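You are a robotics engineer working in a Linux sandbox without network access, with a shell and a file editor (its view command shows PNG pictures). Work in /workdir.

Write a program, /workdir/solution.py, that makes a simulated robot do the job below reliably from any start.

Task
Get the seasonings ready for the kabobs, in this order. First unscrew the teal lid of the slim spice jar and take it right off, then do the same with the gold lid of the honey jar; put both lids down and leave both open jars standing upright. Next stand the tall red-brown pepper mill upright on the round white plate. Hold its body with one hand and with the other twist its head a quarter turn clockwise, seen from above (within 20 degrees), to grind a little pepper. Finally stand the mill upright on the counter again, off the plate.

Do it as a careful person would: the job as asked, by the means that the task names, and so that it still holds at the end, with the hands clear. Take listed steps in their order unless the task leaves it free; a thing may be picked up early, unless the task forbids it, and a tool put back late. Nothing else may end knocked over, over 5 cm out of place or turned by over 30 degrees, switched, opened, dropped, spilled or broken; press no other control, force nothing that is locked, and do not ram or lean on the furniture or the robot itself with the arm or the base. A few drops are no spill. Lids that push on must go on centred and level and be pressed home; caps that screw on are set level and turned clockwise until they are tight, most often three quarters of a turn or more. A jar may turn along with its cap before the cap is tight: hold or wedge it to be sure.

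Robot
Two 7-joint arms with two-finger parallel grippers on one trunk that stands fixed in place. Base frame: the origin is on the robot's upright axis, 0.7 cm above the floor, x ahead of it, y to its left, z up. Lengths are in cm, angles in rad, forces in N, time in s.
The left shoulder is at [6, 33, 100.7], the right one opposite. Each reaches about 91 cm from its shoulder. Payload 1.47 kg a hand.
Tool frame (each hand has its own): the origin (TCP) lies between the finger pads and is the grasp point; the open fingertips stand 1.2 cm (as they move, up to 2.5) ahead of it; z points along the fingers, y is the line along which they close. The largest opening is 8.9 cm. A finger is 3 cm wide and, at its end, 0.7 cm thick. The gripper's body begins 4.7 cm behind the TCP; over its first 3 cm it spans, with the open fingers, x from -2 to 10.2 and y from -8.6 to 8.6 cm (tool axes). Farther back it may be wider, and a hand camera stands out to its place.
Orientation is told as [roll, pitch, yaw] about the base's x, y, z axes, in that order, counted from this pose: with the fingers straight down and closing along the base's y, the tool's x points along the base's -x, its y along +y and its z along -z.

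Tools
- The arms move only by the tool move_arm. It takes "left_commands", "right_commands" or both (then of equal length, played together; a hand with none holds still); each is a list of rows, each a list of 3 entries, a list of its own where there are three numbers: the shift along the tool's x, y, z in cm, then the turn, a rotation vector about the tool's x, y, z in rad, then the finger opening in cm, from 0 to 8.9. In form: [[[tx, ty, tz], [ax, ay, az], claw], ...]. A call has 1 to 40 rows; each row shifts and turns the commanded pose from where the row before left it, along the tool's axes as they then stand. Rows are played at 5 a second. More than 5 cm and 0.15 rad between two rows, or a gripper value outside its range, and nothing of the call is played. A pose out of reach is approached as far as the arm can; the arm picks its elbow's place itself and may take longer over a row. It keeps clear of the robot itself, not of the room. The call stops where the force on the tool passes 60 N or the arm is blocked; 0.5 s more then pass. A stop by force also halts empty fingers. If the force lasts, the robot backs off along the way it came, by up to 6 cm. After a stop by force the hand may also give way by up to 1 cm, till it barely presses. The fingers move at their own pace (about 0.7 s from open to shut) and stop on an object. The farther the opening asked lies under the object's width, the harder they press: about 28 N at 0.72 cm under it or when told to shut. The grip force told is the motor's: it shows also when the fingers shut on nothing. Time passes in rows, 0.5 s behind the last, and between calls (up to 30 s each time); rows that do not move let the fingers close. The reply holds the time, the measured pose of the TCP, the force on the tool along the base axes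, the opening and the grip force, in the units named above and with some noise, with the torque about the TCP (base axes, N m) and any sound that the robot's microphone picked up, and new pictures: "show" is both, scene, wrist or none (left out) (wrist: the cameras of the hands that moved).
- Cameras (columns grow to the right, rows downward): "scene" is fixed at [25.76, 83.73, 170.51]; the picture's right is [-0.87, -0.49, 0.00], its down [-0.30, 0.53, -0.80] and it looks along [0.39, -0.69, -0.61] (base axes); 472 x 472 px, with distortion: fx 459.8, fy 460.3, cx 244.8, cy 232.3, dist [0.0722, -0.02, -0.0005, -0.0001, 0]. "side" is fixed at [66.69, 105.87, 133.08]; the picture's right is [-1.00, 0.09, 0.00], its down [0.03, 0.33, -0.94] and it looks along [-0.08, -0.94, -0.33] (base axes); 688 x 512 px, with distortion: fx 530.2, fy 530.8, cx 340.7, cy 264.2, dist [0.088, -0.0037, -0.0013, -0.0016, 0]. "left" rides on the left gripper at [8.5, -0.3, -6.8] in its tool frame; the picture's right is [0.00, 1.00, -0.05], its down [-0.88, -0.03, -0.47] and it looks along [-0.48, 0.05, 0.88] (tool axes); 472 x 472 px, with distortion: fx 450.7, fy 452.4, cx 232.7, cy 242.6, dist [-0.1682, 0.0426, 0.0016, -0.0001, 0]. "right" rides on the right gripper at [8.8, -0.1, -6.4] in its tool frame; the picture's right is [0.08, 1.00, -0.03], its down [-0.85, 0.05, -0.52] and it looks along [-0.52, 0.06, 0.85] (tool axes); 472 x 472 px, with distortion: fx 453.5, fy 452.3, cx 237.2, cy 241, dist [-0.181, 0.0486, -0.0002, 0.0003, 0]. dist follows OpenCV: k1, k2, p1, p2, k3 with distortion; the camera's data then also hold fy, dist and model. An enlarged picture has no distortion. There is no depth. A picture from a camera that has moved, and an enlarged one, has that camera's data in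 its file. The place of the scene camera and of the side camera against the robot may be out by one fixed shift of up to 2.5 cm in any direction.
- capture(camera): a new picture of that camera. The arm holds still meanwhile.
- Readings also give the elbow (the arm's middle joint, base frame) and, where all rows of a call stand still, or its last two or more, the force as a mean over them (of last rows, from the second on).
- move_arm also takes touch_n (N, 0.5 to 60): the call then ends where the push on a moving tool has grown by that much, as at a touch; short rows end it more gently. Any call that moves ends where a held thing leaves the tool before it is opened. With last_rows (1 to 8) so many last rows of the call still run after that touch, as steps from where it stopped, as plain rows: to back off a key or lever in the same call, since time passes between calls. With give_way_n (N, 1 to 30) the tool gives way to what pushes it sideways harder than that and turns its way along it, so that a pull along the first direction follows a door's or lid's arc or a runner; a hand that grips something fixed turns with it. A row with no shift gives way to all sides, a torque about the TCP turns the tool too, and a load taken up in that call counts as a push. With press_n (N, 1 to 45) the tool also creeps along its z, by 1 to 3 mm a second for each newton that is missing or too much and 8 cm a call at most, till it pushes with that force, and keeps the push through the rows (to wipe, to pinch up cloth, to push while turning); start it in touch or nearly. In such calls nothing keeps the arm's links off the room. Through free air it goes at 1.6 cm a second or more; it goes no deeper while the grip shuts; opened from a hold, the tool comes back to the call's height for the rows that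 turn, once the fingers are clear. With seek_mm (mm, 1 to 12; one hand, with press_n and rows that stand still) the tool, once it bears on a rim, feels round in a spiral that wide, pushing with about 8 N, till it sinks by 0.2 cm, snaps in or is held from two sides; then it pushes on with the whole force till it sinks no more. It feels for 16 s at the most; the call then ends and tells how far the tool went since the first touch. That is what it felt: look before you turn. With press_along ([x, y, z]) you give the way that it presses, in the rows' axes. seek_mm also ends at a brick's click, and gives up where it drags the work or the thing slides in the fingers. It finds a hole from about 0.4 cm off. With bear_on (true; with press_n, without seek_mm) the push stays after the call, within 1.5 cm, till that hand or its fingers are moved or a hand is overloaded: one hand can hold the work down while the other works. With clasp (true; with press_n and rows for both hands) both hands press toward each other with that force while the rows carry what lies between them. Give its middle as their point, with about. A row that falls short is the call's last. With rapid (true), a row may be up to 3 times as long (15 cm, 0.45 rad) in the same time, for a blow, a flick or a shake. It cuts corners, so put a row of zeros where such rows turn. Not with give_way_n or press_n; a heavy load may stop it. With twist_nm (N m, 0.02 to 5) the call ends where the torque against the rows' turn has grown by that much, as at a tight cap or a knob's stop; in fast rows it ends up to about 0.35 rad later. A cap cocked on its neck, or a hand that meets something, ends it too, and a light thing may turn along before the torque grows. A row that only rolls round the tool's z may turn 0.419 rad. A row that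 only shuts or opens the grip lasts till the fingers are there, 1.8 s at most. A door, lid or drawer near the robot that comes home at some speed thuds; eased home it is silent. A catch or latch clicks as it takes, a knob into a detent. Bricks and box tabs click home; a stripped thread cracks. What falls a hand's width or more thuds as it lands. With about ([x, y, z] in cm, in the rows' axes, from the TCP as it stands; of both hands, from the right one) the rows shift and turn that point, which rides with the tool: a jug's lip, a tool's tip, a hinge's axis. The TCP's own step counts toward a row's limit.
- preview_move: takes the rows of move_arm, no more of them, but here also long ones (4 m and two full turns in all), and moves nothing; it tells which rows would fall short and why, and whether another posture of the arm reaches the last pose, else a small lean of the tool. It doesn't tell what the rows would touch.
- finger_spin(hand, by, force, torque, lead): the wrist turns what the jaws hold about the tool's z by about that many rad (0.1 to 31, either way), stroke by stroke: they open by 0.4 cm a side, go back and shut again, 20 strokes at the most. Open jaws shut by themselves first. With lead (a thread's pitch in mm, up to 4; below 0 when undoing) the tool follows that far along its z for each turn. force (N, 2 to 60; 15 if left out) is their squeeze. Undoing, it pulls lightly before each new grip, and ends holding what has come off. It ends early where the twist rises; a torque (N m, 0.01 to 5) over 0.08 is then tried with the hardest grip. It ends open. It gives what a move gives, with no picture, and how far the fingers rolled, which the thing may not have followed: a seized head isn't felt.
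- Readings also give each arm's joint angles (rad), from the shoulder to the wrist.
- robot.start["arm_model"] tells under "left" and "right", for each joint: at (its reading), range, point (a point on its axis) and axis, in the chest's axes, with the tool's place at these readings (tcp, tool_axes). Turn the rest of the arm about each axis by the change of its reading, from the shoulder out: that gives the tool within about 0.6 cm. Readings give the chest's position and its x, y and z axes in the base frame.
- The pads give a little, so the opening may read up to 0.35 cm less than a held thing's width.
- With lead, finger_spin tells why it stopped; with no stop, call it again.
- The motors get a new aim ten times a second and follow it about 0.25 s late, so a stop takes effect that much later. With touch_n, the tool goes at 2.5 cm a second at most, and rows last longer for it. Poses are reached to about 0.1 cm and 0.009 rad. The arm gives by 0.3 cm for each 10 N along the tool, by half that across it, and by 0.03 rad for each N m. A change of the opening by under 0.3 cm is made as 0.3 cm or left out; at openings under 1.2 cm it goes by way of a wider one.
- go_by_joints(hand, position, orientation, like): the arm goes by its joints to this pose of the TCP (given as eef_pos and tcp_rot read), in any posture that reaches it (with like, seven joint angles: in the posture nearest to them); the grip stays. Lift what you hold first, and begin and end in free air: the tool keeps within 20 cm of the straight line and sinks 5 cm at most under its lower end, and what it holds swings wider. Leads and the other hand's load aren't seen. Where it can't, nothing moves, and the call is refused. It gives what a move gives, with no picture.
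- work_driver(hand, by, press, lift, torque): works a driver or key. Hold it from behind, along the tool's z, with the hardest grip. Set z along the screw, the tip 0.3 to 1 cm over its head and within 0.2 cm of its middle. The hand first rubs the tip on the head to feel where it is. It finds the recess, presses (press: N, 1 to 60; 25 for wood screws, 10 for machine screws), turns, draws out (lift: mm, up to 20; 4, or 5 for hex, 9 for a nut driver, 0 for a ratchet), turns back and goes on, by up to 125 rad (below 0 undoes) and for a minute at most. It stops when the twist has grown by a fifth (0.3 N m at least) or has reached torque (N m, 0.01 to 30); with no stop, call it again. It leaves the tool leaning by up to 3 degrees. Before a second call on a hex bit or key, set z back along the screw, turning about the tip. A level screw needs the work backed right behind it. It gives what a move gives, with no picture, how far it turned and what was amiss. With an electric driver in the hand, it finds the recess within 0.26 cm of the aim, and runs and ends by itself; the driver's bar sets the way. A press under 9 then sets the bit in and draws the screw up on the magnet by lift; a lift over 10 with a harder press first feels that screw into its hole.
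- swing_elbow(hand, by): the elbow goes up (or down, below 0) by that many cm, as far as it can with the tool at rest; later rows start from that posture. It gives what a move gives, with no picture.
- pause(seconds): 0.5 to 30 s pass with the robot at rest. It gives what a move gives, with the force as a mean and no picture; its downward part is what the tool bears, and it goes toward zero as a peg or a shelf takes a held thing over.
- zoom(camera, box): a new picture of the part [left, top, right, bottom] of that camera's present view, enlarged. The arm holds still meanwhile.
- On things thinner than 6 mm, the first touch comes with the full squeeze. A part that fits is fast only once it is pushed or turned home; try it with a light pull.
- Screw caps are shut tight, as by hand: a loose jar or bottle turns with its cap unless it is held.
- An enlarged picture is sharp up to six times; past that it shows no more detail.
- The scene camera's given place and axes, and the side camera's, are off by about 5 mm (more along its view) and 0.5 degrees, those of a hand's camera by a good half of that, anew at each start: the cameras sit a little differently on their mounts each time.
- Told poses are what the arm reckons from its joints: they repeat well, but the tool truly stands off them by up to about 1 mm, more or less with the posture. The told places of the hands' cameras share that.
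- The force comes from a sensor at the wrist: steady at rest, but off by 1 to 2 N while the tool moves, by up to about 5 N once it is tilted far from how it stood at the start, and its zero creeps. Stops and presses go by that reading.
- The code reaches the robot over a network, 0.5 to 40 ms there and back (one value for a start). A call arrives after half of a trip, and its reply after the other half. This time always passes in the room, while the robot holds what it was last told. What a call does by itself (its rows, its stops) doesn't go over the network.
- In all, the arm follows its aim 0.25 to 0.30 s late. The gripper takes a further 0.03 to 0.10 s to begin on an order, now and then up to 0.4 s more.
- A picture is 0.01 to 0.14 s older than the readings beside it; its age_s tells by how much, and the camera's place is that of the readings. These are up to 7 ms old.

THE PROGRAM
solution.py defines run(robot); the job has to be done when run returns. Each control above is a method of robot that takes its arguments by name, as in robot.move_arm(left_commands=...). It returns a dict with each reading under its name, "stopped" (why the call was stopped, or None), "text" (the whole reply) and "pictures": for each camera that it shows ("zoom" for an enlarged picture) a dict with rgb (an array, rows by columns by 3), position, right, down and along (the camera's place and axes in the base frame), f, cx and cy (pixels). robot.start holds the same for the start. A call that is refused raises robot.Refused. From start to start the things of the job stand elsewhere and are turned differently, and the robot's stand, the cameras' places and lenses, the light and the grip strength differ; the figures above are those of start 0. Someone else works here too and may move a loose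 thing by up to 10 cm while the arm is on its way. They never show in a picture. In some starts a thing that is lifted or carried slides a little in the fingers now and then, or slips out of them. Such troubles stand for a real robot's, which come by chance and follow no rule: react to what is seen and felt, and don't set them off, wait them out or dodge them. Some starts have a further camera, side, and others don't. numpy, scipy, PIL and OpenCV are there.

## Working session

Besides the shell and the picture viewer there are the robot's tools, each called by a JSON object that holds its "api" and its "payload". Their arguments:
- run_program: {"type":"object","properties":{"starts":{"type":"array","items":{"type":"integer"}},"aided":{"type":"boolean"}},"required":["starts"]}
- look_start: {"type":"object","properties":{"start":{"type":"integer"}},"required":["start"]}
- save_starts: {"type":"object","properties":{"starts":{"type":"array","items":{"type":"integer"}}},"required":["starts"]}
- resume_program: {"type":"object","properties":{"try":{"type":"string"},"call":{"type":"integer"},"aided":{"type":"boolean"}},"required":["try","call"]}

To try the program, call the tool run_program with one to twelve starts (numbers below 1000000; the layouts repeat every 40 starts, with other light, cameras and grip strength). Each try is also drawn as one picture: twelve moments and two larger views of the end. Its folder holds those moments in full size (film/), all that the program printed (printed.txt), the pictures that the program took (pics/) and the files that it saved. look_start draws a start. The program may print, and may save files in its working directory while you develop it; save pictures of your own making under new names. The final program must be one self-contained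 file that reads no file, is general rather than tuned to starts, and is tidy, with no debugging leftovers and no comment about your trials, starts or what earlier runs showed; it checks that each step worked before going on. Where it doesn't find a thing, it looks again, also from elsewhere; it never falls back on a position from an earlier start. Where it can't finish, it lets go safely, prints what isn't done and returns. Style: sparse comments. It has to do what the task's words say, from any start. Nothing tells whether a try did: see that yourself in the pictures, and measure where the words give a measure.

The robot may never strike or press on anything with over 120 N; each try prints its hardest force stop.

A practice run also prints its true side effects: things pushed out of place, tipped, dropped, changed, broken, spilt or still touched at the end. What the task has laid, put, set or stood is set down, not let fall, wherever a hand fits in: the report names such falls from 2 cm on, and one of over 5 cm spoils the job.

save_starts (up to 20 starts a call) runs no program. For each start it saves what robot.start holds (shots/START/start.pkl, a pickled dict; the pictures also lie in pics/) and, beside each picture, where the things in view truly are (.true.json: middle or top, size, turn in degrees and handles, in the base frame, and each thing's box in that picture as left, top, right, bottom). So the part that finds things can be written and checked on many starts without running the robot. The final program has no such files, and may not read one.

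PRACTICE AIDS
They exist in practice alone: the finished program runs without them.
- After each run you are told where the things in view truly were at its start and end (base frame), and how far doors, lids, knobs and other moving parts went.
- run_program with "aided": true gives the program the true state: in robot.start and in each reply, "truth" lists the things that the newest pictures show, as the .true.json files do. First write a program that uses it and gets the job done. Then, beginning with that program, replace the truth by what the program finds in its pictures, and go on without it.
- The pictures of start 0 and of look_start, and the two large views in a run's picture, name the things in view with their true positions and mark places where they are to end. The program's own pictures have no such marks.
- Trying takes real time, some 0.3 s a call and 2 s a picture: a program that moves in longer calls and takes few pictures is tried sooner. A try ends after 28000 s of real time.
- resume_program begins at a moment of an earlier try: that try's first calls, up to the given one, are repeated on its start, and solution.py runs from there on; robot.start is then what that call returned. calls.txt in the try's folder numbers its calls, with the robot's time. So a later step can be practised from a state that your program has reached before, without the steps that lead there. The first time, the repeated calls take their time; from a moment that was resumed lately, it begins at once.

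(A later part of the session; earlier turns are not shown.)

{"api": "run_program", "payload": {"starts": [2020,2024,2025,2026,2027,2028,2029,2030,2031,2032]}}

```text
start 2020: the program ran to its end; ended at 568 s after 302 calls; force stops 0; side effects: none; picture: runs/029_start2020/film.png
truly, at the start (base frame, cm): spice jar middle [58.7, 7.1, 95.9], turned 93.0 degrees; honey jar middle [67.6, -3.7, 95.7], turned -113.0 degrees; pepper mill middle [66.0, -35.0, 100.7], turned -122.0 degrees; side plate middle [68.8, 42.4, 91.9], turned -105.0 degrees; head of the pepper mill middle [66.0, -35.0, 112.0], turned to -0.0 degrees (shut 0.0, open 360.0); long counter top [88.3, -1.9, 90.9], turned -2.0 degrees; lid middle [58.7, 7.1, 100.3], turned 93.0 degrees; lid middle [67.6, -3.7, 100.1], turned -113.0 degrees
truly, at the end (base frame, cm): spice jar middle [58.7, 6.9, 95.9], turned 100.0 degrees; honey jar middle [67.6, -3.7, 95.7], turned -116.0 degrees; pepper mill middle [70.5, 59.5, 100.7], turned -48.0 degrees; side plate middle [69.1, 41.9, 91.9], turned -104.0 degrees; head of the pepper mill middle [70.5, 59.5, 112.0], turned to 90.2 degrees (shut 0.0, open 360.0); long counter top [88.3, -1.9, 90.9], turned -2.0 degrees
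truly, parts that move: head of the pepper mill turns from 0 (shut) to 360 (open) degrees: -0 at the start, -0 to 90.2 on the way, 90.2 at the end; kitchen scale tare button slides from 0 (shut) to 2 (open) mm: -0 at the start, -0 to -0 on the way, -0 at the end; baking drawer slides from 0 (shut) to 360 (open) mm: 0 at the start, 0 to 0 on the way, 0 at the end; pantry drawer slides from 0 (shut) to 360 (open) mm: 0 at the start, 0 to 0 on the way, 0 at the end; cutlery drawer slides from 0 (shut) to 360 (open) mm: 0 at the start, 0 to 0 on the way, 0 at the end; foil drawer slides from 0 (shut) to 360 (open) mm: 0 at the start, 0 to 0 on the way, 0 at the end
Setback: the pepper mill did not get to its place
Setback: the right hand fell short of its aim
Done.

start 2024: the program ran to its end; ended at 511 s after 270 calls; force stops 0; side effects: none; picture: runs/029_start2024/film.png
truly, at the start (base frame, cm): spice jar middle [55.7, 21.0, 95.8], turned -170.0 degrees; honey jar middle [64.2, 10.0, 95.6], turned -93.0 degrees; pepper mill middle [70.0, -24.2, 100.7], turned -33.0 degrees; side plate middle [57.0, 41.9, 91.8], turned -98.0 degrees; head of the pepper mill middle [70.0, -24.2, 112.0], turned to -0.0 degrees (shut 0.0, open 360.0); long counter top [85.8, 5.1, 90.9], turned 6.0 degrees; lid middle [55.7, 21.0, 100.3], turned -170.0 degrees; lid middle [64.2, 10.0, 100.1], turned -93.0 degrees
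truly, at the end (base frame, cm): spice jar middle [55.8, 21.1, 95.8], turned -162.0 degrees; honey jar middle [64.2, 10.0, 95.6], turned -94.0 degrees; pepper mill middle [54.5, 57.9, 100.7], turned 28.0 degrees; side plate middle [57.2, 42.0, 91.8], turned -97.0 degrees; head of the pepper mill middle [54.5, 57.9, 112.0], turned to 89.6 degrees (shut 0.0, open 360.0); long counter top [85.8, 5.1, 90.9], turned 6.0 degrees
truly, parts that move: head of the pepper mill turns from 0 (shut) to 360 (open) degrees: -0 at the start, -0 to 89.6 on the way, 89.6 at the end; kitchen scale tare button slides from 0 (shut) to 2 (open) mm: -0 at the start, -0 to -0 on the way, -0 at the end; baking drawer slides from 0 (shut) to 360 (open) mm: 0 at the start, 0 to 0 on the way, 0 at the end; cutlery drawer slides from 0 (shut) to 360 (open) mm: 0 at the start, 0 to 0 on the way, 0 at the end; pantry drawer slides from 0 (shut) to 360 (open) mm: 0 at the start, 0 to 0 on the way, 0 at the end; foil drawer slides from 0 (shut) to 360 (open) mm: 42.7 at the start, 42.7 to 42.7 on the way, 42.7 at the end
Setback: the pepper mill did not come down on the plate's floor
Done.

start 2025: the program ran to its end; ended at 669 s after 355 calls; force stops 0; side effects: none; picture: runs/029_start2025/film.png
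truly, at the start (base frame, cm): spice jar middle [72.0, 36.9, 96.5], turned 9.0 degrees; honey jar middle [74.3, 25.7, 96.3], turned -30.0 degrees; pepper mill middle [57.5, -19.1, 101.3], turned 153.0 degrees; side plate middle [68.9, 55.8, 92.4], turned 65.0 degrees; head of the pepper mill middle [57.5, -19.1, 112.6], turned to -0.0 degrees (shut 0.0, open 360.0); long counter top [89.6, 14.3, 91.5], turned -4.0 degrees
truly, at the end (base frame, cm): spice jar middle [71.6, 34.9, 96.5], turned 13.0 degrees; honey jar middle [74.2, 25.6, 96.3], turned -44.0 degrees; pepper mill middle [62.9, -14.4, 101.3], turned 155.0 degrees; side plate middle [70.6, 48.4, 92.4], turned 67.0 degrees; head of the pepper mill middle [62.9, -14.4, 112.6], turned to 84.9 degrees (shut 0.0, open 360.0); long counter top [89.6, 14.3, 91.5], turned -4.0 degrees
truly, parts that move: head of the pepper mill turns from 0 (shut) to 360 (open) degrees: -0 at the start, -0.1 to 84.9 on the way, 84.9 at the end; kitchen scale tare button slides from 0 (shut) to 2 (open) mm: -0 at the start, -0 to -0 on the way, -0 at the end; baking drawer slides from 0 (shut) to 360 (open) mm: 0 at the start, 0 to 0 on the way, 0 at the end; cutlery drawer slides from 0 (shut) to 360 (open) mm: 0 at the start, 0 to 0 on the way, 0 at the end; pantry drawer slides from 0 (shut) to 360 (open) mm: 0 at the start, 0 to 0 on the way, 0 at the end; foil drawer slides from 0 (shut) to 360 (open) mm: 0 at the start, 0 to 0 on the way, 0 at the end
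Setback: the plate is not where it was
Done.

start 2026: the program ran to its end; ended at 415 s after 239 calls; force stops 0; side effects: none; picture: runs/029_start2026/film.png
truly, at the start (base frame, cm): spice jar middle [66.8, 12.3, 96.8], turned 63.0 degrees; honey jar middle [62.9, -10.2, 96.6], turned 12.0 degrees; pepper mill middle [67.3, -39.0, 101.6], turned 81.0 degrees; side plate middle [67.0, 43.7, 92.8], turned 12.0 degrees; head of the pepper mill middle [67.3, -39.0, 112.9], turned to -0.0 degrees (shut 0.0, open 360.0); long counter top [87.1, -6.5, 91.8], turned -2.0 degrees
truly, at the end (base frame, cm): spice jar middle [66.8, 12.4, 96.8], turned 62.0 degrees; honey jar middle [62.9, -10.2, 96.6], turned 11.0 degrees; pepper mill middle [73.8, 60.1, 101.6], turned 158.0 degrees; side plate middle [67.3, 43.6, 92.8], turned 12.0 degrees; head of the pepper mill middle [73.8, 60.1, 112.9], turned to 89.7 degrees (shut 0.0, open 360.0); long counter top [87.1, -6.5, 91.8], turned -2.0 degrees
truly, parts that move: head of the pepper mill turns from 0 (shut) to 360 (open) degrees: -0 at the start, -0 to 89.7 on the way, 89.7 at the end; kitchen scale tare button slides from 0 (shut) to 2 (open) mm: -0 at the start, -0 to -0 on the way, -0 at the end; cutlery drawer slides from 0 (shut) to 360 (open) mm: 33 at the start, 33 to 33 on the way, 33 at the end; baking drawer slides from 0 (shut) to 360 (open) mm: 0 at the start, 0 to 0 on the way, 0 at the end; pantry drawer slides from 0 (shut) to 360 (open) mm: 0 at the start, 0 to 0 on the way, 0 at the end; foil drawer slides from 0 (shut) to 360 (open) mm: 30.7 at the start, 30.7 to 30.7 on the way, 30.7 at the end
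Done.

start 2027: the program ran to its end; ended at 402 s after 220 calls; force stops 0; side effects: none; picture: runs/029_start2027/film.png
truly, at the start (base frame, cm): spice jar middle [58.7, 8.3, 96.3], turned 101.0 degrees; honey jar middle [64.5, -6.7, 96.1], turned -98.0 degrees; pepper mill middle [56.7, -28.4, 101.1], turned 159.0 degrees; side plate middle [65.3, 31.2, 92.2], turned -126.0 degrees; head of the pepper mill middle [56.7, -28.4, 112.4], turned to -0.0 degrees (shut 0.0, open 360.0); long counter top [86.5, -5.6, 91.3], turned 0.0 degrees; lid middle [58.7, 8.3, 100.7], turned 101.0 degrees; lid middle [64.5, -6.7, 100.5], turned -98.0 degrees
truly, at the end (base frame, cm): spice jar middle [58.7, 8.2, 96.3], turned 101.0 degrees; honey jar middle [64.6, -6.6, 96.1], turned -98.0 degrees; pepper mill middle [64.9, 52.1, 101.1], turned -133.0 degrees; side plate middle [65.3, 31.5, 92.2], turned -126.0 degrees; head of the pepper mill middle [64.9, 52.1, 112.4], turned to 88.4 degrees (shut 0.0, open 360.0); long counter top [86.5, -5.6, 91.3], turned 0.0 degrees
truly, parts that move: head of the pepper mill turns from 0 (shut) to 360 (open) degrees: -0 at the start, -0 to 88.4 on the way, 88.4 at the end; kitchen scale tare button slides from 0 (shut) to 2 (open) mm: -0 at the start, -0 to -0 on the way, -0 at the end; baking drawer slides from 0 (shut) to 360 (open) mm: 0 at the start, 0 to 0 on the way, 0 at the end; cutlery drawer slides from 0 (shut) to 360 (open) mm: 0 at the start, 0 to 0 on the way, 0 at the end; pantry drawer slides from 0 (shut) to 360 (open) mm: 0 at the start, 0 to 0 on the way, 0 at the end
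Done.

start 2028: the program ran to its end; ended at 443 s after 244 calls; force stops 0; side effects: none; picture: runs/029_start2028/film.png
truly, at the start (base frame, cm): spice jar middle [67.0, 7.6, 97.1], turned -144.0 degrees; honey jar middle [57.9, -3.0, 96.9], turned -89.0 degrees; pepper mill middle [62.8, -22.1, 101.9], turned -16.0 degrees; side plate middle [65.8, 30.3, 93.0], turned 15.0 degrees; head of the pepper mill middle [62.8, -22.1, 113.2], turned to -0.0 degrees (shut 0.0, open 360.0); long counter top [90.0, -8.1, 92.1], turned 6.0 degrees; lid middle [57.9, -3.0, 101.3], turned -89.0 degrees
truly, at the end (base frame, cm): spice jar middle [66.9, 7.6, 97.1], turned -132.0 degrees; honey jar middle [57.8, -3.1, 96.9], turned -89.0 degrees; pepper mill middle [69.1, 49.0, 101.9], turned 36.0 degrees; side plate middle [65.9, 30.2, 93.0], turned 15.0 degrees; head of the pepper mill middle [69.1, 49.0, 113.2], turned to 89.7 degrees (shut 0.0, open 360.0); long counter top [90.0, -8.1, 92.1], turned 6.0 degrees
truly, parts that move: head of the pepper mill turns from 0 (shut) to 360 (open) degrees: -0 at the start, -0 to 89.7 on the way, 89.7 at the end; kitchen scale tare button slides from 0 (shut) to 2 (open) mm: -0 at the start, -0 to -0 on the way, -0 at the end; baking drawer slides from 0 (shut) to 360 (open) mm: 0 at the start, 0 to 0 on the way, 0 at the end; pantry drawer slides from 0 (shut) to 360 (open) mm: 0 at the start, 0 to 0 on the way, 0 at the end; cutlery drawer slides from 0 (shut) to 360 (open) mm: 0 at the start, 0 to 0 on the way, 0 at the end
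Done.

start 2029: the program ran to its end; ended at 436 s after 235 calls; force stops 0; side effects: none; picture: runs/029_start2029/film.png
truly, at the start (base frame, cm): spice jar middle [56.3, 24.6, 95.8], turned 46.0 degrees; honey jar middle [57.2, 8.6, 95.6], turned -19.0 degrees; pepper mill middle [62.6, -22.5, 100.6], turned 12.0 degrees; side plate middle [63.2, 44.0, 91.8], turned 163.0 degrees; head of the pepper mill middle [62.6, -22.5, 111.9], turned to -0.0 degrees (shut 0.0, open 360.0); long counter top [86.7, 5.2, 90.8], turned 5.0 degrees; lid middle [57.2, 8.6, 100.1], turned -19.0 degrees; lid middle [56.3, 24.6, 100.3], turned 46.0 degrees
truly, at the end (base frame, cm): spice jar middle [56.3, 24.5, 95.8], turned 63.0 degrees; honey jar middle [57.1, 8.6, 95.6], turned -19.0 degrees; pepper mill middle [60.6, 60.8, 100.6], turned 78.0 degrees; side plate middle [63.3, 43.5, 91.8], turned 163.0 degrees; head of the pepper mill middle [60.6, 60.8, 111.9], turned to 89.7 degrees (shut 0.0, open 360.0)
truly, parts that move: head of the pepper mill turns from 0 (shut) to 360 (open) degrees: -0 at the start, -0 to 89.7 on the way, 89.7 at the end; kitchen scale tare button slides from 0 (shut) to 2 (open) mm: -0 at the start, -0 to -0 on the way, -0 at the end; cutlery drawer slides from 0 (shut) to 360 (open) mm: 59.5 at the start, 59.5 to 59.5 on the way, 59.5 at the end; baking drawer slides from 0 (shut) to 360 (open) mm: 0 at the start, 0 to 0 on the way, 0 at the end; pantry drawer slides from 0 (shut) to 360 (open) mm: 0 at the start, 0 to 0 on the way, 0 at the end
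Done.

start 2030: the program ran to its end; ended at 486 s after 270 calls; force stops 0; side effects: none; picture: runs/029_start2030/film.png
truly, at the start (base frame, cm): spice jar middle [70.1, 10.4, 96.7], turned -116.0 degrees; honey jar middle [67.6, 0.8, 96.5], turned 120.0 degrees; pepper mill middle [70.1, -19.8, 101.5], turned 122.0 degrees; side plate middle [62.5, 33.8, 92.7], turned -81.0 degrees; head of the pepper mill middle [70.1, -19.8, 112.8], turned to -0.0 degrees (shut 0.0, open 360.0); long counter top [84.8, -6.4, 91.7], turned -1.0 degrees; lid middle [70.1, 10.4, 101.1], turned -116.0 degrees; lid middle [67.6, 0.8, 100.9], turned 120.0 degrees
truly, at the end (base frame, cm): spice jar middle [70.1, 10.4, 96.7], turned -117.0 degrees; honey jar middle [67.6, 0.7, 96.5], turned 120.0 degrees; pepper mill middle [62.3, 50.4, 101.5], turned 177.0 degrees; side plate middle [62.7, 33.0, 92.7], turned -83.0 degrees; head of the pepper mill middle [62.3, 50.3, 112.8], turned to 89.5 degrees (shut 0.0, open 360.0); long counter top [84.8, -6.4, 91.7], turned -1.0 degrees
truly, parts that move: head of the pepper mill turns from 0 (shut) to 360 (open) degrees: -0 at the start, -0.1 to 89.5 on the way, 89.5 at the end; kitchen scale tare button slides from 0 (shut) to 2 (open) mm: -0 at the start, -0 to -0 on the way, -0 at the end; baking drawer slides from 0 (shut) to 360 (open) mm: 0 at the start, 0 to 0 on the way, 0 at the end; cutlery drawer slides from 0 (shut) to 360 (open) mm: 32.9 at the start, 32.9 to 32.9 on the way, 32.9 at the end; foil drawer slides from 0 (shut) to 360 (open) mm: 0 at the start, 0 to 0 on the way, 0 at the end; pantry drawer slides from 0 (shut) to 360 (open) mm: 0 at the start, 0 to 0 on the way, 0 at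 the end
Done.

start 2031: the program ran to its end; ended at 496 s after 273 calls; force stops 0; side effects: none; picture: runs/029_start2031/film.png
truly, at the start (base frame, cm): spice jar middle [74.0, 15.5, 97.0], turned -78.0 degrees; honey jar middle [66.2, -5.8, 96.8], turned 30.0 degrees; pepper mill middle [68.4, -34.5, 101.8], turned -67.0 degrees; side plate middle [67.3, 36.0, 92.9], turned -171.0 degrees; head of the pepper mill middle [68.4, -34.5, 113.1], turned to -0.0 degrees (shut 0.0, open 360.0); long counter top [88.2, -3.3, 92.0], turned -2.0 degrees
truly, at the end (base frame, cm): spice jar middle [74.0, 15.3, 97.0], turned -67.0 degrees; honey jar middle [66.2, -6.0, 96.8], turned 28.0 degrees; pepper mill middle [66.3, 52.9, 101.8], turned -5.0 degrees; side plate middle [67.4, 35.8, 92.9], turned -170.0 degrees; head of the pepper mill middle [66.3, 52.9, 113.1], turned to 88.9 degrees (shut 0.0, open 360.0); long counter top [88.2, -3.3, 92.0], turned -2.0 degrees
truly, parts that move: head of the pepper mill turns from 0 (shut) to 360 (open) degrees: -0 at the start, -0 to 88.9 on the way, 88.9 at the end; kitchen scale tare button slides from 0 (shut) to 2 (open) mm: -0 at the start, -0 to -0 on the way, -0 at the end; baking drawer slides from 0 (shut) to 360 (open) mm: 0 at the start, 0 to 0 on the way, 0 at the end; cutlery drawer slides from 0 (shut) to 360 (open) mm: 0 at the start, 0 to 0 on the way, 0 at the end; pantry drawer slides from 0 (shut) to 360 (open) mm: 0 at the start, 0 to 0 on the way, 0 at the end; foil drawer slides from 0 (shut) to 360 (open) mm: 0 at the start, 0 to 0 on the way, 0 at the end
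Done.

start 2032: the program ran to its end; ended at 402 s after 222 calls; force stops 0; side effects: none; picture: runs/029_start2032/film.png
truly, at the start (base frame, cm): spice jar middle [59.9, 4.6, 96.5], turned -46.0 degrees; honey jar middle [66.9, -11.4, 96.3], turned -105.0 degrees; pepper mill middle [64.0, -31.8, 101.4], turned -18.0 degrees; side plate middle [62.9, 51.6, 92.5], turned 117.0 degrees; head of the pepper mill middle [64.0, -31.8, 112.6], turned to -0.0 degrees (shut 0.0, open 360.0); long counter top [88.0, -4.4, 91.5], turned -2.0 degrees; lid middle [66.9, -11.4, 100.8], turned -105.0 degrees; lid middle [59.9, 4.6, 101.0], turned -46.0 degrees
truly, at the end (base frame, cm): spice jar middle [59.9, 4.6, 96.5], turned -45.0 degrees; honey jar middle [64.8, -12.2, 96.3], turned -105.0 degrees; pepper mill middle [75.3, 63.4, 101.4], turned 56.0 degrees; side plate middle [63.1, 51.7, 92.5], turned 115.0 degrees; head of the pepper mill middle [75.3, 63.4, 112.6], turned to 89.9 degrees (shut 0.0, open 360.0); long counter top [88.0, -4.4, 91.5], turned -2.0 degrees
truly, parts that move: head of the pepper mill turns from 0 (shut) to 360 (open) degrees: -0 at the start, -0 to 89.9 on the way, 89.9 at the end; kitchen scale tare button slides from 0 (shut) to 2 (open) mm: -0 at the start, -0 to -0 on the way, -0 at the end; baking drawer slides from 0 (shut) to 360 (open) mm: 0 at the start, 0 to 0 on the way, 0 at the end; cutlery drawer slides from 0 (shut) to 360 (open) mm: 0 at the start, 0 to 0 on the way, 0 at the end; foil drawer slides from 0 (shut) to 360 (open) mm: 0 at the start, 0 to 0 on the way, 0 at the end; pantry drawer slides from 0 (shut) to 360 (open) mm: 0 at the start, 0 to 0 on the way, 0 at the end
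Done.
```

```bash
cd /workdir && export OMP_NUM_THREADS=1 OPENBLAS_NUM_THREADS=1 && cat dev/ends.py && python3 dev/ends.py '029_*' && ls pics | head -30; ls runs/029_start2020 runs/029_start2020/film
```

```text
import sys,glob
from PIL import Image, ImageDraw
ds=sorted(glob.glob('runs/'+sys.argv[1]))
for part in range(0,len(ds),6):
    sub=ds[part:part+6]
    W=620
    im=Image.new('RGB',(3*W,W*((len(sub)+2)//3)))
    for k,d in enumerate(sub):
        f=sorted(glob.glob(d+'/film/*.png'))[-1]
        a=Image.open(f).convert('RGB'); w,h=a.size
        a=a.crop((int(.05*w),int(.1*h),int(.95*w),h)).resize((W,W),Image.LANCZOS)
        ImageDraw.Draw(a).text((5,5),d,fill='white')
        im.paste(a,(k%3*W,k//3*W))
    im.save(f'pics/ends{part//6}.png')
a.png
b.png
ends0.png
ends1.png
m_scene0.png
m_scene1.png
m_scene2.png
m_scene3.png
runs/029_start2020:
calls.txt
film
film.png
pics
printed.txt
solution.py

runs/029_start2020/film:
00_0s.png
01_28s.png
02_72s.png
03_96s.png
04_124s.png
05_158s.png
06_199s.png
07_248s.png
08_310s.png
09_387s.png
10_482s.png
11_568s.png
```

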